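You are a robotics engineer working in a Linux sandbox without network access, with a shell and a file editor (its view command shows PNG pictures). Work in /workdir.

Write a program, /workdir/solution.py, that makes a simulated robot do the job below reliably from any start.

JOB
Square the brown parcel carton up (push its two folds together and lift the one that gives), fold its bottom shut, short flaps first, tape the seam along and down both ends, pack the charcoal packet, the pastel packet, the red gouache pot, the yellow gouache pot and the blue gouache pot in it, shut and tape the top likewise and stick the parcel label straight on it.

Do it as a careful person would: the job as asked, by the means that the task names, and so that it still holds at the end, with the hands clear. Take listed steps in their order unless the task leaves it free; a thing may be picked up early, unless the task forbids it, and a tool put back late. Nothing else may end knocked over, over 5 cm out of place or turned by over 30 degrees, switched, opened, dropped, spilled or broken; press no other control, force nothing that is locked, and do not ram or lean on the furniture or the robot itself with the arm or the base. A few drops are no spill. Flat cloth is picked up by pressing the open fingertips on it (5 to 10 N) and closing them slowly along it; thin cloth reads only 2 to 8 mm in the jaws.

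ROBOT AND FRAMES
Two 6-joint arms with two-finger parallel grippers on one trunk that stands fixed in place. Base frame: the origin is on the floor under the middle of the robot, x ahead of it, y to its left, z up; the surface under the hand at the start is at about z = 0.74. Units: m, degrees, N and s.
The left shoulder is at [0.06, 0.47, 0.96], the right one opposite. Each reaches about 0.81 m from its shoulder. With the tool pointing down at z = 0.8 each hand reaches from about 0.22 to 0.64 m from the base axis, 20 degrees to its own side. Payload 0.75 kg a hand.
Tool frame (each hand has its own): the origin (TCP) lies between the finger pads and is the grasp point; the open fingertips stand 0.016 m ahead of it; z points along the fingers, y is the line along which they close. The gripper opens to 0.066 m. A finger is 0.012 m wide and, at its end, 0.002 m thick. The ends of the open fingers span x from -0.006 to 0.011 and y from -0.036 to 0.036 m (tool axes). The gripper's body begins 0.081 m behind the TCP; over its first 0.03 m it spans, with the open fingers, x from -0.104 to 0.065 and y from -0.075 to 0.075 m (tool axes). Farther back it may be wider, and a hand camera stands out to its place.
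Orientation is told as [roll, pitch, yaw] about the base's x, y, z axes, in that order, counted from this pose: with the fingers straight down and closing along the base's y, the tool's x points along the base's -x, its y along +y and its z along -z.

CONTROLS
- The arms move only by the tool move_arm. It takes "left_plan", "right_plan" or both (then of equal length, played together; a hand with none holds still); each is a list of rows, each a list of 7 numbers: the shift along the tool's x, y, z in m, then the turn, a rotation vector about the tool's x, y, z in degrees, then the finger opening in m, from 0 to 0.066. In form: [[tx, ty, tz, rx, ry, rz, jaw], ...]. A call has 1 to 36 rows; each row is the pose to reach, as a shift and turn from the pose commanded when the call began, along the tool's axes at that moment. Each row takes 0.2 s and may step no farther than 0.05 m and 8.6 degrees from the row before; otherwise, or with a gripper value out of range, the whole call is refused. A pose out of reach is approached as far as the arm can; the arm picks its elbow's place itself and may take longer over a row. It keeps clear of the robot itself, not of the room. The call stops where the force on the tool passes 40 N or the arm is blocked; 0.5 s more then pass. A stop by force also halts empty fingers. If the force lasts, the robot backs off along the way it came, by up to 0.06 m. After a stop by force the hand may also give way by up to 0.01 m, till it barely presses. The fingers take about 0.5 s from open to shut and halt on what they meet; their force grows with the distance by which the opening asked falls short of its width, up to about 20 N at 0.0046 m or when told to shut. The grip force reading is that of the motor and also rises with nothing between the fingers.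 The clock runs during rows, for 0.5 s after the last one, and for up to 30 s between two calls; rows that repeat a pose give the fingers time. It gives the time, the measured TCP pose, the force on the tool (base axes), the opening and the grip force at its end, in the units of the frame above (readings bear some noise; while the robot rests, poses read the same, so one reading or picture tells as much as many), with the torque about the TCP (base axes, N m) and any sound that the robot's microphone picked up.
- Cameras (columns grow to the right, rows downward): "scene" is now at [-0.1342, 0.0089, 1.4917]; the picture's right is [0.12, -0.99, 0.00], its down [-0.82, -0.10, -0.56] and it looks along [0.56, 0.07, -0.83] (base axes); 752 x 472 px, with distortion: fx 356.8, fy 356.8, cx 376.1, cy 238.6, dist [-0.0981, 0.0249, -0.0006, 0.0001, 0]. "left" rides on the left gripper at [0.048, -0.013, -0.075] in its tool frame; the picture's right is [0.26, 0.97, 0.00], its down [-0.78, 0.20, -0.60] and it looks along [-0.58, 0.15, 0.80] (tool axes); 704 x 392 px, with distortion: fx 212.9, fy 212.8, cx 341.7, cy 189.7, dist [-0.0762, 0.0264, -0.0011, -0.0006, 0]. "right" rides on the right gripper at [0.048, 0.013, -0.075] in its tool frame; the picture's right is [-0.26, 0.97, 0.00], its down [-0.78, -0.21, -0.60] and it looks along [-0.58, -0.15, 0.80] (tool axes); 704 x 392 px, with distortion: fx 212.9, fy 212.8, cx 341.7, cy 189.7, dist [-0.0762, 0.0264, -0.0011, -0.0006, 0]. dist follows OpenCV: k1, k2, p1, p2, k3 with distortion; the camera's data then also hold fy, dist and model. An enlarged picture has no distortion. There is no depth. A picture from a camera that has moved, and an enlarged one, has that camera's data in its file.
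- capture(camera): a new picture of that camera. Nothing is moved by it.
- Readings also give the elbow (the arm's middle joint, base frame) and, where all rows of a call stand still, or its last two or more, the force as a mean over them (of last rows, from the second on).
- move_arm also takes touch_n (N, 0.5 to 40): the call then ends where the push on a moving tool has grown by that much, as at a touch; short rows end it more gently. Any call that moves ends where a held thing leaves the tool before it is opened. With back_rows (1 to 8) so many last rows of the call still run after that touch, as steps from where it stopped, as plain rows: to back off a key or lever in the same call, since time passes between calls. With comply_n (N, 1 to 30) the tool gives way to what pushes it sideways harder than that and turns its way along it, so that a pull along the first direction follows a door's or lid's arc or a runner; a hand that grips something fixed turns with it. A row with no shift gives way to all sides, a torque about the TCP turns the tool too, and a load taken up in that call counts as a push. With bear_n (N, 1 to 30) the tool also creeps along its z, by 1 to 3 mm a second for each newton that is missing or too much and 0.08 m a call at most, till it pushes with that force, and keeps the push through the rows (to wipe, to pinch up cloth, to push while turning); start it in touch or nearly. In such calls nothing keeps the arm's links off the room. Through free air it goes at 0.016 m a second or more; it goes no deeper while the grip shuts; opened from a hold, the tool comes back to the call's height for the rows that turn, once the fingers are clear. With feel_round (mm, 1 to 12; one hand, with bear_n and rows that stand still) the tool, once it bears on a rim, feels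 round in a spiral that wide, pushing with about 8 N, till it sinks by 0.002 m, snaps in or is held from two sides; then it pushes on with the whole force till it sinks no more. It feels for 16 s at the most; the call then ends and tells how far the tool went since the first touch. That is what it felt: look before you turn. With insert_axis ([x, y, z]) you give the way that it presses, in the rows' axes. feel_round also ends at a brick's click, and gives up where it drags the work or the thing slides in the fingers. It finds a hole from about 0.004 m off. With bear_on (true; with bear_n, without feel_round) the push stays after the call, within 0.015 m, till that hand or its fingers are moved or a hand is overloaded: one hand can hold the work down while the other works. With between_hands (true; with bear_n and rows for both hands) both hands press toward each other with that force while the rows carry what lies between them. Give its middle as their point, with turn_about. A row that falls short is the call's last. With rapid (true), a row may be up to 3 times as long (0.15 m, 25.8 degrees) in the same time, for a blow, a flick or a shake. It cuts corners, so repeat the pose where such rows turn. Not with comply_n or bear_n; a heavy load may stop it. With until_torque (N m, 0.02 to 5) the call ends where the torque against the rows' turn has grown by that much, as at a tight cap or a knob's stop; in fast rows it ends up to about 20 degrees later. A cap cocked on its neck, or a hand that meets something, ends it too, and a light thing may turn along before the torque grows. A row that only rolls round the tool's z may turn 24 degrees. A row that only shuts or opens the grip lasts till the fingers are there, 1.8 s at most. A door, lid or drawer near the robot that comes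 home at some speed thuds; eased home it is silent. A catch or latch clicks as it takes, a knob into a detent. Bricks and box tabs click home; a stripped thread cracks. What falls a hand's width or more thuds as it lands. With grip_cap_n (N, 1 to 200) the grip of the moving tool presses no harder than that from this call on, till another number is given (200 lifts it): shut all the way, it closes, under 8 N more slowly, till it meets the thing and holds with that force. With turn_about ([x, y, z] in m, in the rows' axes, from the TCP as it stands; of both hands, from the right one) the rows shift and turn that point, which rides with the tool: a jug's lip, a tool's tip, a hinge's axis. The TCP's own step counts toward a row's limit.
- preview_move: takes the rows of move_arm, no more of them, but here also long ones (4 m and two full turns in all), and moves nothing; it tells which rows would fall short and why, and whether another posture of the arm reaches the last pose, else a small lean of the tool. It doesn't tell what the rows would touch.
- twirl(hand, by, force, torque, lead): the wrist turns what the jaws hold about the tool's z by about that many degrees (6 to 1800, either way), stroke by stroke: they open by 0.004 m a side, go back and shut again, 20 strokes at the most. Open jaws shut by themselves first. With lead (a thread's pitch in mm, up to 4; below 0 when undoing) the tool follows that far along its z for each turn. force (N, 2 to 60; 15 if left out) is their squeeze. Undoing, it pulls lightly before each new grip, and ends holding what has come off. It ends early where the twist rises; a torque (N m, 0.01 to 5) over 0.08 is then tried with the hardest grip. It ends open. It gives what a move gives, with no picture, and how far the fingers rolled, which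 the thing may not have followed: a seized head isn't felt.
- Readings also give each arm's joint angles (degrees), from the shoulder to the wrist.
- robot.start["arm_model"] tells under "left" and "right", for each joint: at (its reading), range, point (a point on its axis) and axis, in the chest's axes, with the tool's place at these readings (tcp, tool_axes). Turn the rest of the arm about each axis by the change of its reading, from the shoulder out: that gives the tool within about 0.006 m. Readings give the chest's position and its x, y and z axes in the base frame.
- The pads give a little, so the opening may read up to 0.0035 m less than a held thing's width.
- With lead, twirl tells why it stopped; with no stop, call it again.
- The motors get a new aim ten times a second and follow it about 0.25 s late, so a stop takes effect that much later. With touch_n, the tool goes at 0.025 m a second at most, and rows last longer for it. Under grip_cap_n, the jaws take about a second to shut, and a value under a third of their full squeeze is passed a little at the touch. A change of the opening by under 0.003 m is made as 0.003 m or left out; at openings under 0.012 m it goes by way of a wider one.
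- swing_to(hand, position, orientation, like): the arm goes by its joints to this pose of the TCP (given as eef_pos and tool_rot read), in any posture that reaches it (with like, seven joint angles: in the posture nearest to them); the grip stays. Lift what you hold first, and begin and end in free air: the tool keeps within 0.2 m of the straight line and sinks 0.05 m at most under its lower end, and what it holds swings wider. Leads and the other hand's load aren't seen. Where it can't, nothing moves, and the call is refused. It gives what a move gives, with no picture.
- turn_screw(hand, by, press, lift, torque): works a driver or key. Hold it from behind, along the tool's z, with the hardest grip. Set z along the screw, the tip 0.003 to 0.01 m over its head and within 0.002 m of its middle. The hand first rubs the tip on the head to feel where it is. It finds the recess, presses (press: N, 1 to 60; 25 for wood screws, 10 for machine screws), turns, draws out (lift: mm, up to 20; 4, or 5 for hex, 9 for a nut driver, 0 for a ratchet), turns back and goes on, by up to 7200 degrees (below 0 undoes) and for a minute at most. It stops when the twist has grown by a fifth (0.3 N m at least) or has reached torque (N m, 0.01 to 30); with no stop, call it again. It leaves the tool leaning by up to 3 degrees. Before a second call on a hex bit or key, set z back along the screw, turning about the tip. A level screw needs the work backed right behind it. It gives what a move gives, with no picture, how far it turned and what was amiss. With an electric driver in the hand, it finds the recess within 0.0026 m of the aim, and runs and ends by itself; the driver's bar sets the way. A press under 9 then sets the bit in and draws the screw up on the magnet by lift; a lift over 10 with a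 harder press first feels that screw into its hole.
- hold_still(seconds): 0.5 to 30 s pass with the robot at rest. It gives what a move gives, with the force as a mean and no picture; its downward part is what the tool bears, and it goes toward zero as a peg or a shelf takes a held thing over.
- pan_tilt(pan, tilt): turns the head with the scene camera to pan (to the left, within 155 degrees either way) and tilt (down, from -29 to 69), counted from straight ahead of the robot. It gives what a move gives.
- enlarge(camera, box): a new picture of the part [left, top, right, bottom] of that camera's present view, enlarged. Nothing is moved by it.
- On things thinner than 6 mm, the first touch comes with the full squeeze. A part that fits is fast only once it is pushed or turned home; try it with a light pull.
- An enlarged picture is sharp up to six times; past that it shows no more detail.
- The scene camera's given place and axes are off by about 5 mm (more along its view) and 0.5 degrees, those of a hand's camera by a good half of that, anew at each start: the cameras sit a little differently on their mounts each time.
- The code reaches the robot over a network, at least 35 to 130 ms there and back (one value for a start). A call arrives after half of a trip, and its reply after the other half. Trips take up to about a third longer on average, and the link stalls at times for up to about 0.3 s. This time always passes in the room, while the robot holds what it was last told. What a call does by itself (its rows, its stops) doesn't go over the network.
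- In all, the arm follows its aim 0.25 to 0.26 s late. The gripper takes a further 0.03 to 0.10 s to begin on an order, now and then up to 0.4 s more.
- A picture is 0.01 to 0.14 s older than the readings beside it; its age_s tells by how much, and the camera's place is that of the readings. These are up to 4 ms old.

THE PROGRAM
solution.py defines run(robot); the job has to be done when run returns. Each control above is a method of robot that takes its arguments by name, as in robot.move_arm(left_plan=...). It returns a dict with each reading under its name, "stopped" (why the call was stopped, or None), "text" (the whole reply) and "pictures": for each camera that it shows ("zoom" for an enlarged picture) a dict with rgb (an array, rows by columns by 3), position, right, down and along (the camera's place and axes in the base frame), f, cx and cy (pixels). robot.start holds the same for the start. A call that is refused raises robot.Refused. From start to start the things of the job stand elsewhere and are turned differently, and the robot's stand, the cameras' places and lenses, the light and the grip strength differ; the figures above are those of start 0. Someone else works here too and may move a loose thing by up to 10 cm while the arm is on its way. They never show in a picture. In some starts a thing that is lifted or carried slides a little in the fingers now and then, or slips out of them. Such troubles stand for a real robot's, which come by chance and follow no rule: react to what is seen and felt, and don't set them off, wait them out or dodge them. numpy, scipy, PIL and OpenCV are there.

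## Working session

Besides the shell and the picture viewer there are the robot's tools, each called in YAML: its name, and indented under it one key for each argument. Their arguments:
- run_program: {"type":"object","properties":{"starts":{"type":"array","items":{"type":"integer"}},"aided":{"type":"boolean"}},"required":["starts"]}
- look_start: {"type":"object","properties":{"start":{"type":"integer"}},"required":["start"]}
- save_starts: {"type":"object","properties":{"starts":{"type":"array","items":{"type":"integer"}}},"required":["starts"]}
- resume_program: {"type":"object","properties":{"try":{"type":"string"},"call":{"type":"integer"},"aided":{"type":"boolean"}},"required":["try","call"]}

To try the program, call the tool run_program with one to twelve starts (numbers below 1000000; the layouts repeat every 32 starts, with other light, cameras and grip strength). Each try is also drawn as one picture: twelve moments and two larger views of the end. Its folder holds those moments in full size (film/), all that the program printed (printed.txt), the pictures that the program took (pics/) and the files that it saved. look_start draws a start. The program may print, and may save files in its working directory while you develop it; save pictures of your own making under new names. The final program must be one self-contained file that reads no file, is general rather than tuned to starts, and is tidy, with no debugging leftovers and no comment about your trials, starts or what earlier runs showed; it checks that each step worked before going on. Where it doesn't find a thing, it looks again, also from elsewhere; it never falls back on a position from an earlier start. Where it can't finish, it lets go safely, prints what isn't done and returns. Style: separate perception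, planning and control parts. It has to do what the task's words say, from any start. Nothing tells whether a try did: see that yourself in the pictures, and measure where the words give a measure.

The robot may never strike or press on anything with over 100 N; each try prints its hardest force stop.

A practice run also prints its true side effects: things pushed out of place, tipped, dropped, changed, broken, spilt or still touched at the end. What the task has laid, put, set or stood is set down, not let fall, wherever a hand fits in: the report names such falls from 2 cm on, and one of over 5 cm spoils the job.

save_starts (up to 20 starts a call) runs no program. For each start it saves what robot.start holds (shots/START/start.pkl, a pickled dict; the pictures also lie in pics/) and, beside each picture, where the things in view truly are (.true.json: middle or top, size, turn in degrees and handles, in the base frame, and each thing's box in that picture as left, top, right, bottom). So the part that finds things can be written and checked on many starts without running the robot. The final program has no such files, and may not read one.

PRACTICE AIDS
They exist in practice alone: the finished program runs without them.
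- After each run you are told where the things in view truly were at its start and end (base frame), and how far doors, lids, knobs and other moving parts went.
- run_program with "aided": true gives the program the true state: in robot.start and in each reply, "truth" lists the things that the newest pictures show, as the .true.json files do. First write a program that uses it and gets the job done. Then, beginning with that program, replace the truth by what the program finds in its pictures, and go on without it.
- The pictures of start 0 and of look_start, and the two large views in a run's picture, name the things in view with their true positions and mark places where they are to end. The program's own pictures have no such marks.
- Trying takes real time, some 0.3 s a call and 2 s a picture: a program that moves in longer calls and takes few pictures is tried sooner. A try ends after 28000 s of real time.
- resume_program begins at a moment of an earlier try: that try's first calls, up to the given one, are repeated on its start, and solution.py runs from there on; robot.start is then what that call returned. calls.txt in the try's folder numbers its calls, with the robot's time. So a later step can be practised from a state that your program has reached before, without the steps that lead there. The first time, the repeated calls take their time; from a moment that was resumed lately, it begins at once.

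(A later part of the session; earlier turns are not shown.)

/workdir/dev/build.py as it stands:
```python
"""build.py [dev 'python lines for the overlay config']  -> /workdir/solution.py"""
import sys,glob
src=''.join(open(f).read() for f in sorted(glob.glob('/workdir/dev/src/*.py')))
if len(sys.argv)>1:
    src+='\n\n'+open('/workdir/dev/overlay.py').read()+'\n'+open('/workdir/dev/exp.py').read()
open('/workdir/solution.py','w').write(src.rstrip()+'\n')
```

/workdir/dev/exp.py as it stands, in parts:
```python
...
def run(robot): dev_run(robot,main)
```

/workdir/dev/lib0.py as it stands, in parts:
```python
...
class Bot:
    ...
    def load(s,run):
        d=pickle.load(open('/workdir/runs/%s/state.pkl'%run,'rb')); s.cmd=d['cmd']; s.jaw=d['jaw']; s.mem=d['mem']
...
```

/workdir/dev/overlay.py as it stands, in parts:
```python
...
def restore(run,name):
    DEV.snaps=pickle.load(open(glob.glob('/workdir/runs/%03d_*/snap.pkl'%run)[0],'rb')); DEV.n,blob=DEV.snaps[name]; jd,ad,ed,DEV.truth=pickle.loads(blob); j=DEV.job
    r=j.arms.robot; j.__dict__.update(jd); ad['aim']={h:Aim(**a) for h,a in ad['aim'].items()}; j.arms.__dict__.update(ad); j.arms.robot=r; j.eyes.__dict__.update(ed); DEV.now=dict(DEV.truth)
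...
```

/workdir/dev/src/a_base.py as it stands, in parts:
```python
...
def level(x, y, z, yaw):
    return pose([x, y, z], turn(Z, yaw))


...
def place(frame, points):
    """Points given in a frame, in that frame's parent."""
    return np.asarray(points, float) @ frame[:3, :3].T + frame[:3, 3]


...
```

run_program:
  starts: [0,1,2,5,6,7,9,10,12,13]
  aided: true

```text
start 0: the program ran to its end; ended at 56 s after 53 calls; force stops 0; side effects: none; picture: runs/042_start0/film.png
truly, at the start (base frame, m): brown parcel carton middle [0.34, 0.088, 0.742], turned -90.0 degrees; charcoal packet middle [0.259, 0.335, 0.76], turned 120.0 degrees; brown parcel carton inside top [0.295, 0.088, 0.828], turned -90.0 degrees; pastel packet middle [0.333, 0.378, 0.759], turned 120.0 degrees; red gouache pot middle [0.453, 0.499, 0.774], turned 120.0 degrees; yellow gouache pot middle [0.498, 0.422, 0.774], turned 120.0 degrees; blue gouache pot middle [0.41, 0.423, 0.774], turned 120.0 degrees; parcel label middle [0.384, -0.462, 0.815], turned -90.0 degrees; brown parcel carton back wall middle [0.34, -0.082, 0.752], turned to 178.0 degrees (shut 90.0, open 0.0); brown parcel carton back top flap middle [0.434, -0.082, 0.752], turned to 0.0 degrees (shut 90.0, open 0.0); brown parcel carton left wall middle [0.34, 0.123, 0.749], turned to 2.0 degrees (shut 90.0, open 0.0); brown parcel carton back bottom flap middle [0.246, -0.082, 0.752], turned to 0.0 degrees (shut 90.0, open 0.0); brown parcel carton front top flap middle [0.434, 0.088, 0.742], turned to 0.0 degrees (shut 90.0, open 0.0); brown parcel carton left top flap middle [0.43, 0.123, 0.749], turned to 0.0 degrees (shut 90.0, open 0.0); brown parcel carton front bottom flap middle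 [0.246, 0.088, 0.742], turned to 0.0 degrees (shut 90.0, open 0.0); brown parcel carton left bottom flap middle [0.25, 0.123, 0.749], turned to 0.0 degrees (shut 90.0, open 0.0)
truly, at the end (base frame, m): brown parcel carton middle [0.34, 0.088, 0.742], turned -90.0 degrees; charcoal packet middle [0.259, 0.335, 0.76], turned 120.0 degrees; brown parcel carton inside top [0.295, 0.088, 0.828], turned -90.0 degrees; pastel packet middle [0.333, 0.378, 0.759], turned 120.0 degrees; red gouache pot middle [0.453, 0.499, 0.774], turned 120.0 degrees; yellow gouache pot middle [0.498, 0.422, 0.774], turned 120.0 degrees; blue gouache pot middle [0.41, 0.423, 0.774], turned 120.0 degrees; parcel label middle [0.384, -0.462, 0.815], turned -90.0 degrees; label feeder middle [0.41, -0.462, 0.777], turned -90.0 degrees; parcel goods board middle [0.367, 0.398, 0.744], turned 120.0 degrees; red tape gun middle [0.359, -0.307, 0.769], turned 0.0 degrees
truly, parts that move: brown parcel carton back wall turns from 90 (shut) to 0 (open) degrees: 178 at the start, 178 to 178 on the way, 178 at the end; brown parcel carton back top flap turns from 90 (shut) to 0 (open) degrees: 0 at the start, 0 to 0 on the way, 0 at the end; brown parcel carton left wall turns from 90 (shut) to 0 (open) degrees: 2 at the start, 2 to 2 on the way, 2 at the end; brown parcel carton back bottom flap turns from 90 (shut) to 0 (open) degrees: 0 at the start, 0 to 0 on the way, 0 at the end; brown parcel carton front top flap turns from 90 (shut) to 0 (open) degrees: 0 at the start, 0 to 0 on the way, 0 at the end; brown parcel carton left top flap turns from 90 (shut) to 0 (open) degrees: 0 at the start, 0 to 0 on the way, 0 at the end; brown parcel carton front bottom flap turns from 90 (shut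) to 0 (open) degrees: 0 at the start, 0 to 0 on the way, 0 at the end; brown parcel carton left bottom flap turns from 90 (shut) to 0 (open) degrees: 0 at the start, 0 to 0 on the way, 0 at the end

start 1: the program ran to its end; ended at 56 s after 53 calls; force stops 0; side effects: none; picture: runs/042_start1/film.png
truly, at the start (base frame, m): brown parcel carton middle [0.402, 0.136, 0.742], turned -91.0 degrees; charcoal packet middle [0.321, 0.366, 0.76], turned 102.0 degrees; brown parcel carton inside top [0.358, 0.137, 0.828], turned -91.0 degrees; pastel packet middle [0.404, 0.384, 0.759], turned 102.0 degrees; red gouache pot middle [0.556, 0.462, 0.774], turned 102.0 degrees; yellow gouache pot middle [0.575, 0.374, 0.774], turned 102.0 degrees; blue gouache pot middle [0.492, 0.403, 0.774], turned 102.0 degrees; parcel label middle [0.46, -0.404, 0.815], turned -91.0 degrees; brown parcel carton back wall middle [0.4, -0.034, 0.752], turned to 178.0 degrees (shut 90.0, open 0.0); brown parcel carton back bottom flap middle [0.306, -0.032, 0.752], turned to 0.0 degrees (shut 90.0, open 0.0); brown parcel carton back top flap middle [0.493, -0.035, 0.752], turned to 0.0 degrees (shut 90.0, open 0.0); brown parcel carton front bottom flap middle [0.308, 0.138, 0.742], turned to 0.0 degrees (shut 90.0, open 0.0); brown parcel carton left bottom flap middle [0.313, 0.173, 0.749], turned to 0.0 degrees (shut 90.0, open 0.0); brown parcel carton left wall middle [0.403, 0.171, 0.749], turned to 2.0 degrees (shut 90.0, open 0.0); red tape gun middle [0.376, -0.222, 0.769], turned 3.0 degrees; brown parcel carton front top flap middle [0.496, 0.135, 0.742], turned to 0.0 degrees (shut 90.0, open 0.0)
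truly, at the end (base frame, m): brown parcel carton middle [0.402, 0.136, 0.742], turned -91.0 degrees; charcoal packet middle [0.321, 0.366, 0.76], turned 102.0 degrees; brown parcel carton inside top [0.358, 0.137, 0.828], turned -91.0 degrees; pastel packet middle [0.404, 0.384, 0.759], turned 102.0 degrees; red gouache pot middle [0.556, 0.462, 0.774], turned 102.0 degrees; yellow gouache pot middle [0.575, 0.374, 0.774], turned 102.0 degrees; blue gouache pot middle [0.492, 0.403, 0.774], turned 102.0 degrees; parcel label middle [0.46, -0.404, 0.815], turned -91.0 degrees; label feeder middle [0.486, -0.405, 0.777], turned -91.0 degrees; parcel goods board middle [0.444, 0.392, 0.744], turned 102.0 degrees; red tape gun middle [0.376, -0.222, 0.769], turned 3.0 degrees; brown parcel carton left bottom flap middle [0.313, 0.173, 0.749], turned to 0.0 degrees (shut 90.0, open 0.0); brown parcel carton left wall middle [0.403, 0.171, 0.749], turned to 2.0 degrees (shut 90.0, open 0.0)
truly, parts that move: brown parcel carton back wall turns from 90 (shut) to 0 (open) degrees: 178 at the start, 178 to 178 on the way, 178 at the end; brown parcel carton back bottom flap turns from 90 (shut) to 0 (open) degrees: 0 at the start, 0 to 0 on the way, 0 at the end; brown parcel carton back top flap turns from 90 (shut) to 0 (open) degrees: 0 at the start, 0 to 0 on the way, 0 at the end; brown parcel carton front bottom flap turns from 90 (shut) to 0 (open) degrees: 0 at the start, 0 to 0 on the way, 0 at the end; brown parcel carton left bottom flap turns from 90 (shut) to 0 (open) degrees: 0 at the start, 0 to 0 on the way, 0 at the end; brown parcel carton left wall turns from 90 (shut) to 0 (open) degrees: 2 at the start, 2 to 2 on the way, 2 at the end; brown parcel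 carton front top flap turns from 90 (shut) to 0 (open) degrees: 0 at the start, 0 to 0 on the way, 0 at the end; brown parcel carton left top flap turns from 90 (shut) to 0 (open) degrees: 0 at the start, 0 to 0 on the way, 0 at the end

start 2: the program ran to its end; ended at 61 s after 53 calls; force stops 0; side effects: none; picture: runs/042_start2/film.png
truly, at the start (base frame, m): charcoal packet middle [0.564, 0.374, 0.76], turned -87.0 degrees; brown parcel carton inside top [0.321, 0.118, 0.828], turned -93.0 degrees; pastel packet middle [0.479, 0.37, 0.759], turned -87.0 degrees; red gouache pot middle [0.317, 0.316, 0.774], turned -87.0 degrees; yellow gouache pot middle [0.312, 0.406, 0.774], turned -87.0 degrees; blue gouache pot middle [0.389, 0.365, 0.774], turned -87.0 degrees; parcel label middle [0.467, -0.474, 0.815], turned -85.0 degrees; brown parcel carton back wall middle [0.358, -0.054, 0.752], turned to 178.0 degrees (shut 90.0, open 0.0); brown parcel carton back bottom flap middle [0.264, -0.05, 0.752], turned to 0.0 degrees (shut 90.0, open 0.0); brown parcel carton back top flap middle [0.451, -0.059, 0.752], turned to 0.0 degrees (shut 90.0, open 0.0); brown parcel carton left wall middle [0.368, 0.15, 0.749], turned to 2.0 degrees (shut 90.0, open 0.0); brown parcel carton front bottom flap middle [0.272, 0.12, 0.742], turned to 0.0 degrees (shut 90.0, open 0.0); brown parcel carton front top flap middle [0.46, 0.111, 0.742], turned to 0.0 degrees (shut 90.0, open 0.0); brown parcel carton left bottom flap middle [0.278, 0.155, 0.749], turned to 0.0 degrees (shut 90.0, open 0.0); brown parcel carton left top flap middle [0.457, 0.146, 0.749], turned to 0.0 degrees (shut 90.0, open 0.0); red tape gun middle [0.405, -0.262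, 0.769], turned -9.0 degrees
truly, at the end (base frame, m): brown parcel carton middle [0.366, 0.115, 0.742], turned -93.0 degrees; charcoal packet middle [0.564, 0.374, 0.76], turned -87.0 degrees; brown parcel carton inside top [0.321, 0.118, 0.828], turned -93.0 degrees; pastel packet middle [0.479, 0.37, 0.759], turned -87.0 degrees; red gouache pot middle [0.317, 0.316, 0.774], turned -87.0 degrees; yellow gouache pot middle [0.312, 0.406, 0.774], turned -87.0 degrees; blue gouache pot middle [0.389, 0.365, 0.774], turned -87.0 degrees; parcel label middle [0.467, -0.474, 0.815], turned -85.0 degrees; label feeder middle [0.493, -0.472, 0.777], turned -85.0 degrees; parcel goods board middle [0.439, 0.368, 0.744], turned -87.0 degrees; red tape gun middle [0.405, -0.262, 0.769], turned -9.0 degrees; brown parcel carton left bottom flap middle [0.278, 0.155, 0.749], turned to 0.0 degrees (shut 90.0, open 0.0)
truly, parts that move: brown parcel carton back wall turns from 90 (shut) to 0 (open) degrees: 178 at the start, 178 to 178 on the way, 178 at the end; brown parcel carton back bottom flap turns from 90 (shut) to 0 (open) degrees: 0 at the start, 0 to 0 on the way, 0 at the end; brown parcel carton back top flap turns from 90 (shut) to 0 (open) degrees: 0 at the start, 0 to 0 on the way, 0 at the end; brown parcel carton left wall turns from 90 (shut) to 0 (open) degrees: 2 at the start, 2 to 2 on the way, 2 at the end; brown parcel carton front bottom flap turns from 90 (shut) to 0 (open) degrees: 0 at the start, 0 to 0 on the way, 0 at the end; brown parcel carton front top flap turns from 90 (shut) to 0 (open) degrees: 0 at the start, 0 to 0 on the way, 0 at the end; brown parcel carton left bottom flap turns from 90 (shut) to 0 (open) degrees: 0 at the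 start, 0 to 0 on the way, 0 at the end; brown parcel carton left top flap turns from 90 (shut) to 0 (open) degrees: 0 at the start, 0 to 0 on the way, 0 at the end

start 5: the program ran to its end; ended at 56 s after 53 calls; force stops 0; side effects: none; picture: runs/042_start5/film.png
truly, at the start (base frame, m): charcoal packet middle [0.528, 0.525, 0.76], turned -59.0 degrees; brown parcel carton inside top [0.344, 0.167, 0.828], turned -107.0 degrees; pastel packet middle [0.456, 0.481, 0.759], turned -59.0 degrees; red gouache pot middle [0.338, 0.357, 0.774], turned -59.0 degrees; yellow gouache pot middle [0.291, 0.434, 0.774], turned -59.0 degrees; blue gouache pot middle [0.379, 0.434, 0.774], turned -59.0 degrees; parcel label middle [0.418, -0.401, 0.815], turned -92.0 degrees; brown parcel carton back bottom flap middle [0.248, 0.018, 0.752], turned to 0.0 degrees (shut 90.0, open 0.0); brown parcel carton back wall middle [0.338, -0.009, 0.752], turned to 178.0 degrees (shut 90.0, open 0.0); brown parcel carton back top flap middle [0.428, -0.036, 0.752], turned to 0.0 degrees (shut 90.0, open 0.0); brown parcel carton front bottom flap middle [0.297, 0.181, 0.742], turned to 0.0 degrees (shut 90.0, open 0.0); brown parcel carton left bottom flap middle [0.311, 0.213, 0.749], turned to 0.0 degrees (shut 90.0, open 0.0); brown parcel carton left wall middle [0.397, 0.187, 0.749], turned to 2.0 degrees (shut 90.0, open 0.0); brown parcel carton front top flap middle [0.477, 0.127, 0.742], turned to 0.0 degrees (shut 90.0, open 0.0); brown parcel carton left top flap middle [0.483, 0.161, 0.749], turned to 0.0 degrees (shut 90.0, open 0.0); parcel goods board middle [0.421, 0.46, 0.744], turned -59.0 degrees
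truly, at the end (base frame, m): brown parcel carton middle [0.387, 0.154, 0.742], turned -107.0 degrees; charcoal packet middle [0.528, 0.525, 0.76], turned -59.0 degrees; brown parcel carton inside top [0.344, 0.167, 0.828], turned -107.0 degrees; pastel packet middle [0.456, 0.481, 0.759], turned -59.0 degrees; red gouache pot middle [0.338, 0.357, 0.774], turned -59.0 degrees; yellow gouache pot middle [0.291, 0.434, 0.774], turned -59.0 degrees; blue gouache pot middle [0.379, 0.434, 0.774], turned -59.0 degrees; parcel label middle [0.418, -0.401, 0.815], turned -92.0 degrees; label feeder middle [0.444, -0.402, 0.777], turned -92.0 degrees; parcel goods board middle [0.421, 0.46, 0.744], turned -59.0 degrees; red tape gun middle [0.418, -0.254, 0.769], turned -2.0 degrees; brown parcel carton left bottom flap middle [0.311, 0.213, 0.749], turned to 0.0 degrees (shut 90.0, open 0.0); brown parcel carton front bottom flap middle [0.297, 0.181, 0.742], turned to 0.0 degrees (shut 90.0, open 0.0); brown parcel carton left wall middle [0.397, 0.187, 0.749], turned to 2.0 degrees (shut 90.0, open 0.0)
truly, parts that move: brown parcel carton back bottom flap turns from 90 (shut) to 0 (open) degrees: 0 at the start, 0 to 0 on the way, 0 at the end; brown parcel carton back wall turns from 90 (shut) to 0 (open) degrees: 178 at the start, 178 to 178 on the way, 178 at the end; brown parcel carton back top flap turns from 90 (shut) to 0 (open) degrees: 0 at the start, 0 to 0 on the way, 0 at the end; brown parcel carton front bottom flap turns from 90 (shut) to 0 (open) degrees: 0 at the start, 0 to 0 on the way, 0 at the end; brown parcel carton left bottom flap turns from 90 (shut) to 0 (open) degrees: 0 at the start, 0 to 0 on the way, 0 at the end; brown parcel carton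 left wall turns from 90 (shut) to 0 (open) degrees: 2 at the start, 2 to 2 on the way, 2 at the end; brown parcel carton front top flap turns from 90 (shut) to 0 (open) degrees: 0 at the start, 0 to 0 on the way, 0 at the end; brown parcel carton left top flap turns from 90 (shut) to 0 (open) degrees: 0 at the start, 0 to 0 on the way, 0 at the end

start 6: the program ran to its end; ended at 57 s after 53 calls; force stops 0; side effects: none; picture: runs/042_start6/film.png
truly, at the start (base frame, m): brown parcel carton middle [0.37, 0.084, 0.742], turned -67.0 degrees; charcoal packet middle [0.494, 0.353, 0.76], turned -87.0 degrees; brown parcel carton inside top [0.329, 0.067, 0.828], turned -67.0 degrees; pastel packet middle [0.409, 0.348, 0.759], turned -87.0 degrees; red gouache pot middle [0.246, 0.295, 0.774], turned -87.0 degrees; yellow gouache pot middle [0.242, 0.385, 0.774], turned -87.0 degrees; blue gouache pot middle [0.319, 0.344, 0.774], turned -87.0 degrees; parcel label middle [0.413, -0.478, 0.815], turned -77.0 degrees; brown parcel carton back bottom flap middle [0.351, -0.109, 0.752], turned to 0.0 degrees (shut 90.0, open 0.0); brown parcel carton front bottom flap middle [0.284, 0.047, 0.742], turned to 0.0 degrees (shut 90.0, open 0.0); brown parcel carton back wall middle [0.437, -0.072, 0.752], turned to 178.0 degrees (shut 90.0, open 0.0); brown parcel carton left bottom flap middle [0.273, 0.081, 0.749], turned to 0.0 degrees (shut 90.0, open 0.0); brown parcel carton left wall middle [0.356, 0.117, 0.749], turned to 2.0 degrees (shut 90.0, open 0.0); brown parcel carton back top flap middle [0.523, -0.035, 0.752], turned to 0.0 degrees (shut 90.0, open 0.0); brown parcel carton front top flap middle [0.456, 0.121, 0.742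], turned to 0.0 degrees (shut 90.0, open 0.0); brown parcel carton left top flap middle [0.439, 0.152, 0.749], turned to 0.0 degrees (shut 90.0, open 0.0)
truly, at the end (base frame, m): brown parcel carton middle [0.37, 0.084, 0.742], turned -67.0 degrees; charcoal packet middle [0.494, 0.353, 0.76], turned -87.0 degrees; brown parcel carton inside top [0.329, 0.067, 0.828], turned -67.0 degrees; pastel packet middle [0.409, 0.348, 0.759], turned -87.0 degrees; red gouache pot middle [0.246, 0.295, 0.774], turned -87.0 degrees; yellow gouache pot middle [0.242, 0.385, 0.774], turned -87.0 degrees; blue gouache pot middle [0.319, 0.344, 0.774], turned -87.0 degrees; parcel label middle [0.413, -0.478, 0.815], turned -77.0 degrees; label feeder middle [0.438, -0.472, 0.777], turned -77.0 degrees; parcel goods board middle [0.369, 0.347, 0.744], turned -87.0 degrees; red tape gun middle [0.361, -0.285, 0.769], turned -3.0 degrees
truly, parts that move: brown parcel carton back bottom flap turns from 90 (shut) to 0 (open) degrees: 0 at the start, 0 to 0 on the way, 0 at the end; brown parcel carton front bottom flap turns from 90 (shut) to 0 (open) degrees: 0 at the start, 0 to 0 on the way, 0 at the end; brown parcel carton back wall turns from 90 (shut) to 0 (open) degrees: 178 at the start, 178 to 178 on the way, 178 at the end; brown parcel carton left bottom flap turns from 90 (shut) to 0 (open) degrees: 0 at the start, 0 to 0 on the way, 0 at the end; brown parcel carton left wall turns from 90 (shut) to 0 (open) degrees: 2 at the start, 2 to 2 on the way, 2 at the end; brown parcel carton back top flap turns from 90 (shut) to 0 (open) degrees: 0 at the start, 0 to 0 on the way, 0 at the end; brown parcel carton front top flap turns from 90 (shut) to 0 (open) degrees: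 0 at the start, 0 to 0 on the way, 0 at the end; brown parcel carton left top flap turns from 90 (shut) to 0 (open) degrees: 0 at the start, 0 to 0 on the way, 0 at the end

start 7: the program ran to its end; ended at 56 s after 53 calls; force stops 0; side effects: none; picture: runs/042_start7/film.png
truly, at the start (base frame, m): brown parcel carton middle [0.345, 0.148, 0.742], turned -95.0 degrees; charcoal packet middle [0.31, 0.381, 0.76], turned 104.0 degrees; brown parcel carton inside top [0.301, 0.152, 0.828], turned -95.0 degrees; pastel packet middle [0.392, 0.401, 0.759], turned 104.0 degrees; red gouache pot middle [0.542, 0.484, 0.774], turned 104.0 degrees; yellow gouache pot middle [0.563, 0.397, 0.774], turned 104.0 degrees; blue gouache pot middle [0.48, 0.423, 0.774], turned 104.0 degrees; parcel label middle [0.448, -0.425, 0.815], turned -88.0 degrees; brown parcel carton back bottom flap middle [0.236, -0.013, 0.752], turned to 0.0 degrees (shut 90.0, open 0.0); brown parcel carton back wall middle [0.33, -0.022, 0.752], turned to 178.0 degrees (shut 90.0, open 0.0); brown parcel carton front bottom flap middle [0.252, 0.156, 0.742], turned to 0.0 degrees (shut 90.0, open 0.0); brown parcel carton left bottom flap middle [0.259, 0.191, 0.749], turned to 0.0 degrees (shut 90.0, open 0.0); brown parcel carton left wall middle [0.348, 0.182, 0.749], turned to 2.0 degrees (shut 90.0, open 0.0); brown parcel carton back top flap middle [0.423, -0.03, 0.752], turned to 0.0 degrees (shut 90.0, open 0.0); brown parcel carton front top flap middle [0.439, 0.139, 0.742], turned to 0.0 degrees (shut 90.0, open 0.0); brown parcel carton left top flap middle [0.438, 0.174, 0.749], turned to 0.0 degrees (shut 90.0, open 0.0)
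truly, at the end (base frame, m): brown parcel carton middle [0.345, 0.148, 0.742], turned -95.0 degrees; charcoal packet middle [0.31, 0.381, 0.76], turned 104.0 degrees; brown parcel carton inside top [0.301, 0.152, 0.828], turned -95.0 degrees; pastel packet middle [0.392, 0.401, 0.759], turned 104.0 degrees; red gouache pot middle [0.542, 0.484, 0.774], turned 104.0 degrees; yellow gouache pot middle [0.563, 0.397, 0.774], turned 104.0 degrees; blue gouache pot middle [0.48, 0.423, 0.774], turned 104.0 degrees; parcel label middle [0.448, -0.425, 0.815], turned -88.0 degrees; label feeder middle [0.474, -0.424, 0.777], turned -88.0 degrees; parcel goods board middle [0.431, 0.411, 0.744], turned 104.0 degrees; red tape gun middle [0.379, -0.282, 0.769], turned -1.0 degrees; brown parcel carton left bottom flap middle [0.259, 0.191, 0.749], turned to 0.0 degrees (shut 90.0, open 0.0); brown parcel carton left wall middle [0.348, 0.182, 0.749], turned to 2.0 degrees (shut 90.0, open 0.0); brown parcel carton front bottom flap middle [0.252, 0.156, 0.742], turned to 0.0 degrees (shut 90.0, open 0.0); brown parcel carton left top flap middle [0.438, 0.174, 0.749], turned to 0.0 degrees (shut 90.0, open 0.0)
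truly, parts that move: brown parcel carton back bottom flap turns from 90 (shut) to 0 (open) degrees: 0 at the start, 0 to 0 on the way, 0 at the end; brown parcel carton back wall turns from 90 (shut) to 0 (open) degrees: 178 at the start, 178 to 178 on the way, 178 at the end; brown parcel carton front bottom flap turns from 90 (shut) to 0 (open) degrees: 0 at the start, 0 to 0 on the way, 0 at the end; brown parcel carton left bottom flap turns from 90 (shut) to 0 (open) degrees: 0 at the start, 0 to 0 on the way, 0 at the end; brown parcel carton left wall turns from 90 (shut) to 0 (open) degrees: 2 at the start, 2 to 2 on the way, 2 at the end; brown parcel carton back top flap turns from 90 (shut) to 0 (open) degrees: 0 at the start, 0 to 0 on the way, 0 at the end; brown parcel carton front top flap turns from 90 (shut) to 0 (open) degrees: 0 at the start, 0 to 0 on the way, 0 at the end; brown parcel carton left top flap turns from 90 (shut) to 0 (open) degrees: 0 at the start, 0 to 0 on the way, 0 at the end

start 9: the program ran to its end; ended at 57 s after 53 calls; force stops 0; side effects: none; picture: runs/042_start9/film.png
truly, at the start (base frame, m): brown parcel carton middle [0.339, 0.105, 0.742], turned -90.0 degrees; charcoal packet middle [0.316, 0.402, 0.76], turned 75.0 degrees; brown parcel carton inside top [0.294, 0.105, 0.828], turned -90.0 degrees; pastel packet middle [0.398, 0.38, 0.759], turned 75.0 degrees; red gouache pot middle [0.569, 0.38, 0.774], turned 75.0 degrees; yellow gouache pot middle [0.545, 0.293, 0.774], turned 75.0 degrees; blue gouache pot middle [0.485, 0.356, 0.774], turned 75.0 degrees; parcel label middle [0.481, -0.475, 0.815], turned -80.0 degrees; brown parcel carton back wall middle [0.339,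 -0.064, 0.752], turned to 178.0 degrees (shut 90.0, open 0.0); brown parcel carton back top flap middle [0.433, -0.064, 0.752], turned to 0.0 degrees (shut 90.0, open 0.0); brown parcel carton back bottom flap middle [0.245, -0.065, 0.752], turned to 0.0 degrees (shut 90.0, open 0.0); brown parcel carton left wall middle [0.339, 0.141, 0.749], turned to 2.0 degrees (shut 90.0, open 0.0); brown parcel carton front top flap middle [0.433, 0.106, 0.742], turned to 0.0 degrees (shut 90.0, open 0.0); brown parcel carton left top flap middle [0.429, 0.141, 0.749], turned to 0.0 degrees (shut 90.0, open 0.0); brown parcel carton front bottom flap middle [0.245, 0.105, 0.742], turned to 0.0 degrees (shut 90.0, open 0.0); brown parcel carton left bottom flap middle [0.249, 0.14, 0.749], turned to 0.0 degrees (shut 90.0, open 0.0)
truly, at the end (base frame, m): brown parcel carton middle [0.339, 0.105, 0.742], turned -90.0 degrees; charcoal packet middle [0.316, 0.402, 0.76], turned 75.0 degrees; brown parcel carton inside top [0.294, 0.105, 0.828], turned -90.0 degrees; pastel packet middle [0.398, 0.38, 0.759], turned 75.0 degrees; red gouache pot middle [0.569, 0.38, 0.774], turned 75.0 degrees; yellow gouache pot middle [0.545, 0.293, 0.774], turned 75.0 degrees; blue gouache pot middle [0.485, 0.356, 0.774], turned 75.0 degrees; parcel label middle [0.481, -0.475, 0.815], turned -80.0 degrees; label feeder middle [0.507, -0.47, 0.777], turned -80.0 degrees; parcel goods board middle [0.437, 0.369, 0.744], turned 75.0 degrees; red tape gun middle [0.408, -0.287, 0.769], turned 2.0 degrees
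truly, parts that move: brown parcel carton back wall turns from 90 (shut) to 0 (open) degrees: 178 at the start, 178 to 178 on the way, 178 at the end; brown parcel carton back top flap turns from 90 (shut) to 0 (open) degrees: 0 at the start, 0 to 0 on the way, 0 at the end; brown parcel carton back bottom flap turns from 90 (shut) to 0 (open) degrees: 0 at the start, 0 to 0 on the way, 0 at the end; brown parcel carton left wall turns from 90 (shut) to 0 (open) degrees: 2 at the start, 2 to 2 on the way, 2 at the end; brown parcel carton front top flap turns from 90 (shut) to 0 (open) degrees: 0 at the start, 0 to 0 on the way, 0 at the end; brown parcel carton left top flap turns from 90 (shut) to 0 (open) degrees: 0 at the start, 0 to 0 on the way, 0 at the end; brown parcel carton front bottom flap turns from 90 (shut) to 0 (open) degrees: 0 at the start, 0 to 0 on the way, 0 at the end; brown parcel carton left bottom flap turns from 90 (shut) to 0 (open) degrees: 0 at the start, 0 to 0 on the way, 0 at the end

start 10: the program ran to its end; ended at 59 s after 53 calls; force stops 0; side effects: none; picture: runs/042_start10/film.png
truly, at the start (base frame, m): brown parcel carton middle [0.408, 0.137, 0.742], turned -88.0 degrees; charcoal packet middle [0.544, 0.383, 0.76], turned -87.0 degrees; brown parcel carton inside top [0.364, 0.135, 0.828], turned -88.0 degrees; pastel packet middle [0.459, 0.379, 0.759], turned -87.0 degrees; red gouache pot middle [0.297, 0.325, 0.774], turned -87.0 degrees; yellow gouache pot middle [0.292, 0.415, 0.774], turned -87.0 degrees; blue gouache pot middle [0.369, 0.374, 0.774], turned -87.0 degrees; parcel label middle [0.424, -0.427, 0.815], turned -71.0 degrees; brown parcel carton back bottom flap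 middle [0.321, -0.036, 0.752], turned to 0.0 degrees (shut 90.0, open 0.0); brown parcel carton front bottom flap middle [0.315, 0.134, 0.742], turned to 0.0 degrees (shut 90.0, open 0.0); brown parcel carton left bottom flap middle [0.317, 0.169, 0.749], turned to 0.0 degrees (shut 90.0, open 0.0); brown parcel carton back wall middle [0.414, -0.033, 0.752], turned to 178.0 degrees (shut 90.0, open 0.0); brown parcel carton left wall middle [0.407, 0.172, 0.749], turned to 2.0 degrees (shut 90.0, open 0.0); parcel goods board middle [0.419, 0.376, 0.744], turned -87.0 degrees; brown parcel carton back top flap middle [0.508, -0.029, 0.752], turned to 0.0 degrees (shut 90.0, open 0.0); brown parcel carton front top flap middle [0.502, 0.14, 0.742], turned to 0.0 degrees (shut 90.0, open 0.0)
truly, at the end (base frame, m): brown parcel carton middle [0.408, 0.137, 0.742], turned -88.0 degrees; charcoal packet middle [0.544, 0.383, 0.76], turned -87.0 degrees; brown parcel carton inside top [0.364, 0.135, 0.828], turned -88.0 degrees; pastel packet middle [0.459, 0.379, 0.759], turned -87.0 degrees; red gouache pot middle [0.297, 0.325, 0.774], turned -87.0 degrees; yellow gouache pot middle [0.292, 0.415, 0.774], turned -87.0 degrees; blue gouache pot middle [0.369, 0.374, 0.774], turned -87.0 degrees; parcel label middle [0.424, -0.427, 0.815], turned -71.0 degrees; label feeder middle [0.448, -0.419, 0.777], turned -71.0 degrees; parcel goods board middle [0.419, 0.376, 0.744], turned -87.0 degrees; red tape gun middle [0.402, -0.254, 0.769], turned -1.0 degrees; brown parcel carton left bottom flap middle [0.317, 0.169, 0.749], turned to 0.0 degrees (shut 90.0, open 0.0); brown parcel carton left wall middle [0.407, 0.172, 0.749], turned to 2.0 degrees (shut 90.0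, open 0.0)
truly, parts that move: brown parcel carton back bottom flap turns from 90 (shut) to 0 (open) degrees: 0 at the start, 0 to 0 on the way, 0 at the end; brown parcel carton front bottom flap turns from 90 (shut) to 0 (open) degrees: 0 at the start, 0 to 0 on the way, 0 at the end; brown parcel carton left bottom flap turns from 90 (shut) to 0 (open) degrees: 0 at the start, 0 to 0 on the way, 0 at the end; brown parcel carton back wall turns from 90 (shut) to 0 (open) degrees: 178 at the start, 178 to 178 on the way, 178 at the end; brown parcel carton left wall turns from 90 (shut) to 0 (open) degrees: 2 at the start, 2 to 2 on the way, 2 at the end; brown parcel carton back top flap turns from 90 (shut) to 0 (open) degrees: 0 at the start, 0 to 0 on the way, 0 at the end; brown parcel carton front top flap turns from 90 (shut) to 0 (open) degrees: 0 at the start, 0 to 0 on the way, 0 at the end; brown parcel carton left top flap turns from 90 (shut) to 0 (open) degrees: 0 at the start, 0 to 0 on the way, 0 at the end

start 12: the program ran to its end; ended at 57 s after 53 calls; force stops 0; side effects: none; picture: runs/042_start12/film.png
truly, at the start (base frame, m): charcoal packet middle [0.323, 0.472, 0.76], turned 62.0 degrees; brown parcel carton inside top [0.349, 0.124, 0.828], turned -107.0 degrees; pastel packet middle [0.398, 0.432, 0.759], turned 62.0 degrees; red gouache pot middle [0.565, 0.394, 0.774], turned 62.0 degrees; yellow gouache pot middle [0.522, 0.314, 0.774], turned 62.0 degrees; blue gouache pot middle [0.477, 0.389, 0.774], turned 62.0 degrees; parcel label middle [0.467, -0.471, 0.815], turned -90.0 degrees; brown parcel carton back wall middle [0.34, -0.051, 0.752], turned to 178.0 degrees (shut 90.0, open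 0.0); brown parcel carton back bottom flap middle [0.251, -0.023, 0.752], turned to 0.0 degrees (shut 90.0, open 0.0); brown parcel carton back top flap middle [0.43, -0.079, 0.752], turned to 0.0 degrees (shut 90.0, open 0.0); brown parcel carton left wall middle [0.402, 0.144, 0.749], turned to 2.0 degrees (shut 90.0, open 0.0); brown parcel carton front bottom flap middle [0.302, 0.139, 0.742], turned to 0.0 degrees (shut 90.0, open 0.0); brown parcel carton front top flap middle [0.481, 0.083, 0.742], turned to 0.0 degrees (shut 90.0, open 0.0); brown parcel carton left bottom flap middle [0.316, 0.171, 0.749], turned to 0.0 degrees (shut 90.0, open 0.0); brown parcel carton left top flap middle [0.488, 0.117, 0.749], turned to 0.0 degrees (shut 90.0, open 0.0); parcel goods board middle [0.433, 0.413, 0.744], turned 62.0 degrees
truly, at the end (base frame, m): brown parcel carton middle [0.391, 0.111, 0.742], turned -107.0 degrees; charcoal packet middle [0.323, 0.472, 0.76], turned 62.0 degrees; brown parcel carton inside top [0.349, 0.124, 0.828], turned -107.0 degrees; pastel packet middle [0.398, 0.432, 0.759], turned 62.0 degrees; red gouache pot middle [0.565, 0.394, 0.774], turned 62.0 degrees; yellow gouache pot middle [0.522, 0.314, 0.774], turned 62.0 degrees; blue gouache pot middle [0.477, 0.389, 0.774], turned 62.0 degrees; parcel label middle [0.467, -0.471, 0.815], turned -90.0 degrees; label feeder middle [0.493, -0.471, 0.777], turned -90.0 degrees; parcel goods board middle [0.433, 0.413, 0.744], turned 62.0 degrees; red tape gun middle [0.38, -0.293, 0.769], turned 9.0 degrees; brown parcel carton left bottom flap middle [0.316, 0.171, 0.749], turned to 0.0 degrees (shut 90.0, open 0.0)
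truly, parts that move: brown parcel carton back wall turns from 90 (shut) to 0 (open) degrees: 178 at the start, 178 to 178 on the way, 178 at the end; brown parcel carton back bottom flap turns from 90 (shut) to 0 (open) degrees: 0 at the start, 0 to 0 on the way, 0 at the end; brown parcel carton back top flap turns from 90 (shut) to 0 (open) degrees: 0 at the start, 0 to 0 on the way, 0 at the end; brown parcel carton left wall turns from 90 (shut) to 0 (open) degrees: 2 at the start, 2 to 2 on the way, 2 at the end; brown parcel carton front bottom flap turns from 90 (shut) to 0 (open) degrees: 0 at the start, 0 to 0 on the way, 0 at the end; brown parcel carton front top flap turns from 90 (shut) to 0 (open) degrees: 0 at the start, 0 to 0 on the way, 0 at the end; brown parcel carton left bottom flap turns from 90 (shut) to 0 (open) degrees: 0 at the start, 0 to 0 on the way, 0 at the end; brown parcel carton left top flap turns from 90 (shut) to 0 (open) degrees: 0 at the start, 0 to 0 on the way, 0 at the end

start 13: the program ran to its end; ended at 58 s after 53 calls; force stops 0; side effects: none; picture: runs/042_start13/film.png
truly, at the start (base frame, m): charcoal packet middle [0.529, 0.479, 0.76], turned -47.0 degrees; brown parcel carton inside top [0.342, 0.083, 0.828], turned -88.0 degrees; pastel packet middle [0.467, 0.421, 0.759], turned -47.0 degrees; red gouache pot middle [0.377, 0.276, 0.774], turned -47.0 degrees; yellow gouache pot middle [0.316, 0.341, 0.774], turned -47.0 degrees; blue gouache pot middle [0.401, 0.36, 0.774], turned -47.0 degrees; parcel label middle [0.48, -0.47, 0.815], turned -72.0 degrees; brown parcel carton back wall middle [0.394, -0.085, 0.752], turned to 178.0 degrees (shut 90.0, open 0.0); brown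 parcel carton back bottom flap middle [0.3, -0.089, 0.752], turned to 0.0 degrees (shut 90.0, open 0.0); brown parcel carton front bottom flap middle [0.293, 0.081, 0.742], turned to 0.0 degrees (shut 90.0, open 0.0); brown parcel carton left wall middle [0.385, 0.12, 0.749], turned to 2.0 degrees (shut 90.0, open 0.0); brown parcel carton left bottom flap middle [0.296, 0.116, 0.749], turned to 0.0 degrees (shut 90.0, open 0.0); brown parcel carton back top flap middle [0.488, -0.081, 0.752], turned to 0.0 degrees (shut 90.0, open 0.0); brown parcel carton front top flap middle [0.481, 0.089, 0.742], turned to 0.0 degrees (shut 90.0, open 0.0); brown parcel carton left top flap middle [0.475, 0.124, 0.749], turned to 0.0 degrees (shut 90.0, open 0.0); parcel goods board middle [0.438, 0.394, 0.744], turned -47.0 degrees
truly, at the end (base frame, m): brown parcel carton middle [0.387, 0.085, 0.742], turned -88.0 degrees; charcoal packet middle [0.529, 0.479, 0.76], turned -47.0 degrees; brown parcel carton inside top [0.342, 0.083, 0.828], turned -88.0 degrees; pastel packet middle [0.467, 0.421, 0.759], turned -47.0 degrees; red gouache pot middle [0.377, 0.276, 0.774], turned -47.0 degrees; yellow gouache pot middle [0.316, 0.341, 0.774], turned -47.0 degrees; blue gouache pot middle [0.401, 0.36, 0.774], turned -47.0 degrees; parcel label middle [0.48, -0.47, 0.815], turned -72.0 degrees; label feeder middle [0.505, -0.462, 0.777], turned -72.0 degrees; parcel goods board middle [0.438, 0.394, 0.744], turned -47.0 degrees; red tape gun middle [0.387, -0.277, 0.769], turned -11.0 degrees
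truly, parts that move: brown parcel carton back wall turns from 90 (shut) to 0 (open) degrees: 178 at the start, 178 to 178 on the way, 178 at the end; brown parcel carton back bottom flap turns from 90 (shut) to 0 (open) degrees: 0 at the start, 0 to 0 on the way, 0 at the end; brown parcel carton front bottom flap turns from 90 (shut) to 0 (open) degrees: 0 at the start, 0 to 0 on the way, 0 at the end; brown parcel carton left wall turns from 90 (shut) to 0 (open) degrees: 2 at the start, 2 to 2 on the way, 2 at the end; brown parcel carton left bottom flap turns from 90 (shut) to 0 (open) degrees: 0 at the start, 0 to 0 on the way, 0 at the end; brown parcel carton back top flap turns from 90 (shut) to 0 (open) degrees: 0 at the start, 0 to 0 on the way, 0 at the end; brown parcel carton front top flap turns from 90 (shut) to 0 (open) degrees: 0 at the start, 0 to 0 on the way, 0 at the end; brown parcel carton left top flap turns from 90 (shut) to 0 (open) degrees: 0 at the start, 0 to 0 on the way, 0 at the end
```

```bash
cd /workdir
cat > dev/ds.py <<'E'
import sys,glob,pickle,cv2,numpy as np,os
sys.dont_write_bytecode=True
for f in sorted(glob.glob('/workdir/dev/src/*.py')): exec(compile(open(f).read(),f,'exec'))
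np.set_printoptions(precision=3,suppress=True,linewidth=200)
mm=lambda v:np.round(np.asarray(v)*1e3).astype(int)
def folders(run): return sorted(glob.glob('/workdir/runs/%03d_*'%run),key=lambda d:int(d.split('start')[-1]))
def shots(run,tag=None,start=None):
    out=[]
    for d in folders(run):
        st=int(d.split('start')[-1])
        if start is not None and st not in np.atleast_1d(start) or not os.path.exists(d+'/shots.pkl'): continue
        for s in pickle.load(open(d+'/shots.pkl','rb')):
            if tag is None or s['tag'].startswith(tag):
                s['pic']['rgb']=cv2.imdecode(s['pic']['rgb'],1); s['start']=st; s['run']=run; out.append(s)
    return out
def tile(ims,cols,scale=1,labels=None,out='/workdir/dev/a.png'):
    h,w=ims[0].shape[:2]; w,h=int(w*scale),int(h*scale); I=[]
    for i,im in enumerate(ims):
        im=cv2.resize(np.ascontiguousarray(im[:,:,::-1] if im.ndim==3 else np.dstack([im]*3)),(w,h),interpolation=cv2.INTER_AREA)
        if labels: cv2.putText(im,str(labels[i]),(3,14),0,.5,(0,0,0),3); cv2.putText(im,str(labels[i]),(3,14),0,.5,(0,255,255),1)
        I.append(im)
    I+=[np.zeros_like(I[0])]*(-len(I)%cols); cv2.imwrite(out,np.vstack([np.hstack(I[i:i+cols]) for i in range(0,len(I),cols)]))
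def sheet(S,cols,scale): tile([s['pic']['rgb'] for s in S],cols,scale,['%d %s %d'%(s['start'],s['tag'],s['n']) for s in S])
E
cd dev && python3 - <<'E'
from ds import *
S=shots(42,'all'); tile([s['pic']['rgb'][20:400,60:700] for s in S],3,.72,[s['start'] for s in S])
for s in S: print(s['start'],s['pic']['position'].round(3),round(s['pic']['f']),[ (k[:9],t['centre'][:2],t['yaw']) for k,t in s['truth'].items() if 'centre' in t and not any(w in k for w in('carton','pot','packet','parcel','gun','feeder')) or 'leaflet' in k])
E
cut -c1-60 ../runs/042_start5/out.txt
```

```text
0 [-0.134 -0.     1.491] 357 []
1 [-0.134 -0.     1.492] 361 []
2 [-0.134 -0.     1.492] 356 []
5 [-0.134  0.     1.491] 421 []
6 [-0.134 -0.     1.491] 325 []
7 [-0.134 -0.     1.491] 342 []
9 [-0.134  0.     1.492] 425 []
10 [-0.134  0.     1.491] 330 []
12 [-0.134  0.     1.492] 319 []
13 [-0.134 -0.     1.491] 377 []
[3] park l p[ 303  470 1060] e[0 0 0] w66 q[  0 -22 112   0 
[9] 0 l p[399 119 801] e[-1 -1  1] w30 q[ 36  32 103  45  35
[14] 1 l p[419   0 953] e[-1  0  3] w0 q[ 44  31  74  37  50
[18] 2 l p[300 102 932] e[0 2 2] w0 q[ 36  18 133 -62 -65 -6
[22] 3 l p[421 300 860] e[1 0 0] w0 q[ 26  16 110  -3  50  2
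[27] 4 l p[500 139 801] e[ 0 -1  1] w0 q[38 41 80 -4 44 14]
[32] 0 r p[ 400 -119  801] e[0 1 1] w30 q[ 36  32 103  44  3
[37] 1 r p[418   1 950] e[-2  1  1] w0 q[ 44  31  74  37  50
[41] 2 r p[ 301 -100  931] e[1 0 1] w0 q[ 36  18 133 -62 -65
[45] 3 r p[ 421 -301  860] e[ 1 -1  0] w0 q[ 26  16 110  -3 
[50] 4 r p[ 501 -138  802] e[1 2 2] w0 q[38 41 80 -4 44 14]
```

View /workdir/dev/a.png

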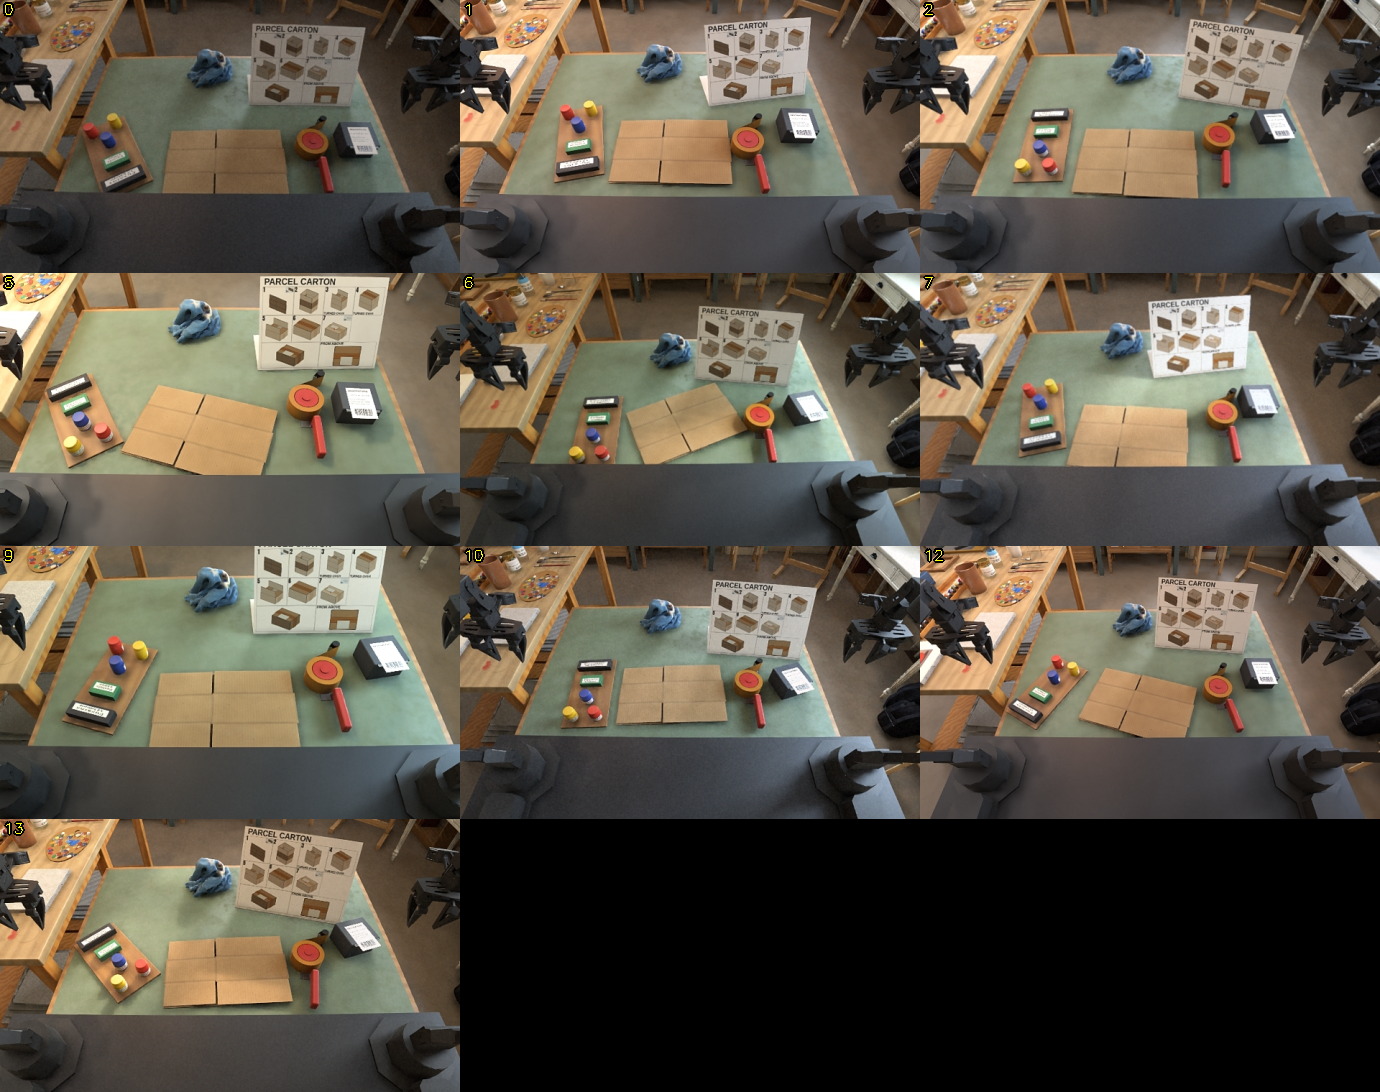

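```bash
cd /workdir/dev && cat >> ds.py <<'E'
def proj(c,P):
    P=np.atleast_2d(P)-c['position']; z=P@c['along']; x=P@c['right']/z; y=P@c['down']/z
    k1,k2,p1,p2,k3=c.get('dist',[0]*5); r=x*x+y*y; g=1+k1*r+k2*r*r
    return np.column_stack([c['f']*(x*g+2*p1*x*y+p2*(r+2*x*x))+c['cx'],c.get('fy',c['f'])*(y*g+p1*(r+2*y*y)+2*p2*x*y)+c['cy']])
def onz(c,uv,z):
    uv=np.atleast_2d(np.asarray(uv,float)); K=np.array([[c['f'],0,c['cx']],[0,c.get('fy',c['f']),c['cy']],[0,0,1]])
    n=cv2.undistortPointsIter(uv.reshape(-1,1,2),K,np.asarray(c.get('dist',np.zeros(5)),float),None,None,(3,40,1e-8)).reshape(-1,2)
    d=n[:,:1]*c['right']+n[:,1:]*c['down']+c['along']; return c['position']+d*((z-c['position'][2])/d[:,2:])
def cuboid(t):
    s=np.array(t['size'])/2; return place(level(*t['centre'],t['yaw']),np.array(list(itertools.product(*[(-x,x) for x in s]))))
def nudged(c,v):
    R=Rotation.from_rotvec(v[3:]).as_matrix(); return {**c,'position':c['position']+v[:3],**{k:R@c[k] for k in('right','down','along')}}
def truecam(S):
    """camera correction from truth boxes"""
    obs=[]
    for s in S:
        H,W=s['pic']['rgb'].shape[:2]
        for n,t in s['now'].items():
            if 'box' in t and n in('charcoal packet','pastel packet','parcel label','parcel goods board','label feeder') and min(t['box'][:2])>2 and t['box'][2]<W-3 and t['box'][3]<H-3: obs.append((s['pic'],cuboid(t),np.array(t['box']),n))
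    def res(v):
        o=[]
        for c,P,b,n in obs: p=proj(nudged(c,v),P); o.append(np.r_[p.min(0),p.max(0)]-b)
        return np.r_[np.ravel(o),v[:3]/.01,v[3:]/.02]
    r=least_squares(res,np.zeros(6),loss='cauchy',x_scale=.005); return r.x,r.fun[:-6].reshape(-1,4),[o[3] for o in obs]
E
python3 - <<'E'
from ds import *
for s in shots(42,'flat'):
    c=s['pic']; h=cv2.cvtColor(c['rgb'],cv2.COLOR_RGB2HSV); 
    S=[x for x in shots(42,None,s['start']) if x['tag'] in('all','flat','goods','gun')]
    v,r,n=truecam(S); print(s['start'],mm(v[:3]),np.degrees(v[3:]).round(2),np.median(abs(r)).round(1))
    if s['start']==0: print(np.c_[r.round(1)],n)
ims=[]
for st in(0,5,6,9,13):
  S=shots(42,None,st); v=truecam([x for x in S if x['tag'] in('all','flat','goods','gun')])[0]
  for s in S:
    if s['tag'].startswith('tip'):
        T=s['tool'][s['tag'][3:]]; w=s['width'][s['tag'][3:]]/2; im=s['pic']['rgb'].copy(); im=(255*(im/255)**.6).astype(np.uint8)
        for P in place(T,[[x,y,.016] for x in(-.0035,.0085) for y in(-w,w)]): cv2.circle(im,tuple(proj(nudged(s['pic'],v),P)[0].round().astype(int).tolist()),4,(255,0,0),-1)
        u,vv=proj(nudged(s['pic'],v),place(T,[0,0,.008]))[0].astype(int); ims.append(im[vv-130:vv+130,u-130:u+130])
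tile(ims,10,.55)
E
```

```text
0 [0 0 0] [0. 0. 0.] nan
[] []
1 [0 0 0] [0. 0. 0.] nan
2 [0 0 0] [0. 0. 0.] nan
5 [0 0 0] [0. 0. 0.] nan
6 [0 0 0] [0. 0. 0.] nan
7 [0 0 0] [0. 0. 0.] nan
9 [0 0 0] [0. 0. 0.] nan
10 [0 0 0] [0. 0. 0.] nan
12 [0 0 0] [0. 0. 0.] nan
13 [0 0 0] [0. 0. 0.] nan
numpy/_core/fromnumeric.py:3860: RuntimeWarning: Mean of empty slice.
  return _methods._mean(a, axis=axis, dtype=dtype,
numpy/_core/_methods.py:144: RuntimeWarning: invalid value encountered in scalar divide
  ret = ret.dtype.type(ret / rcount)
```

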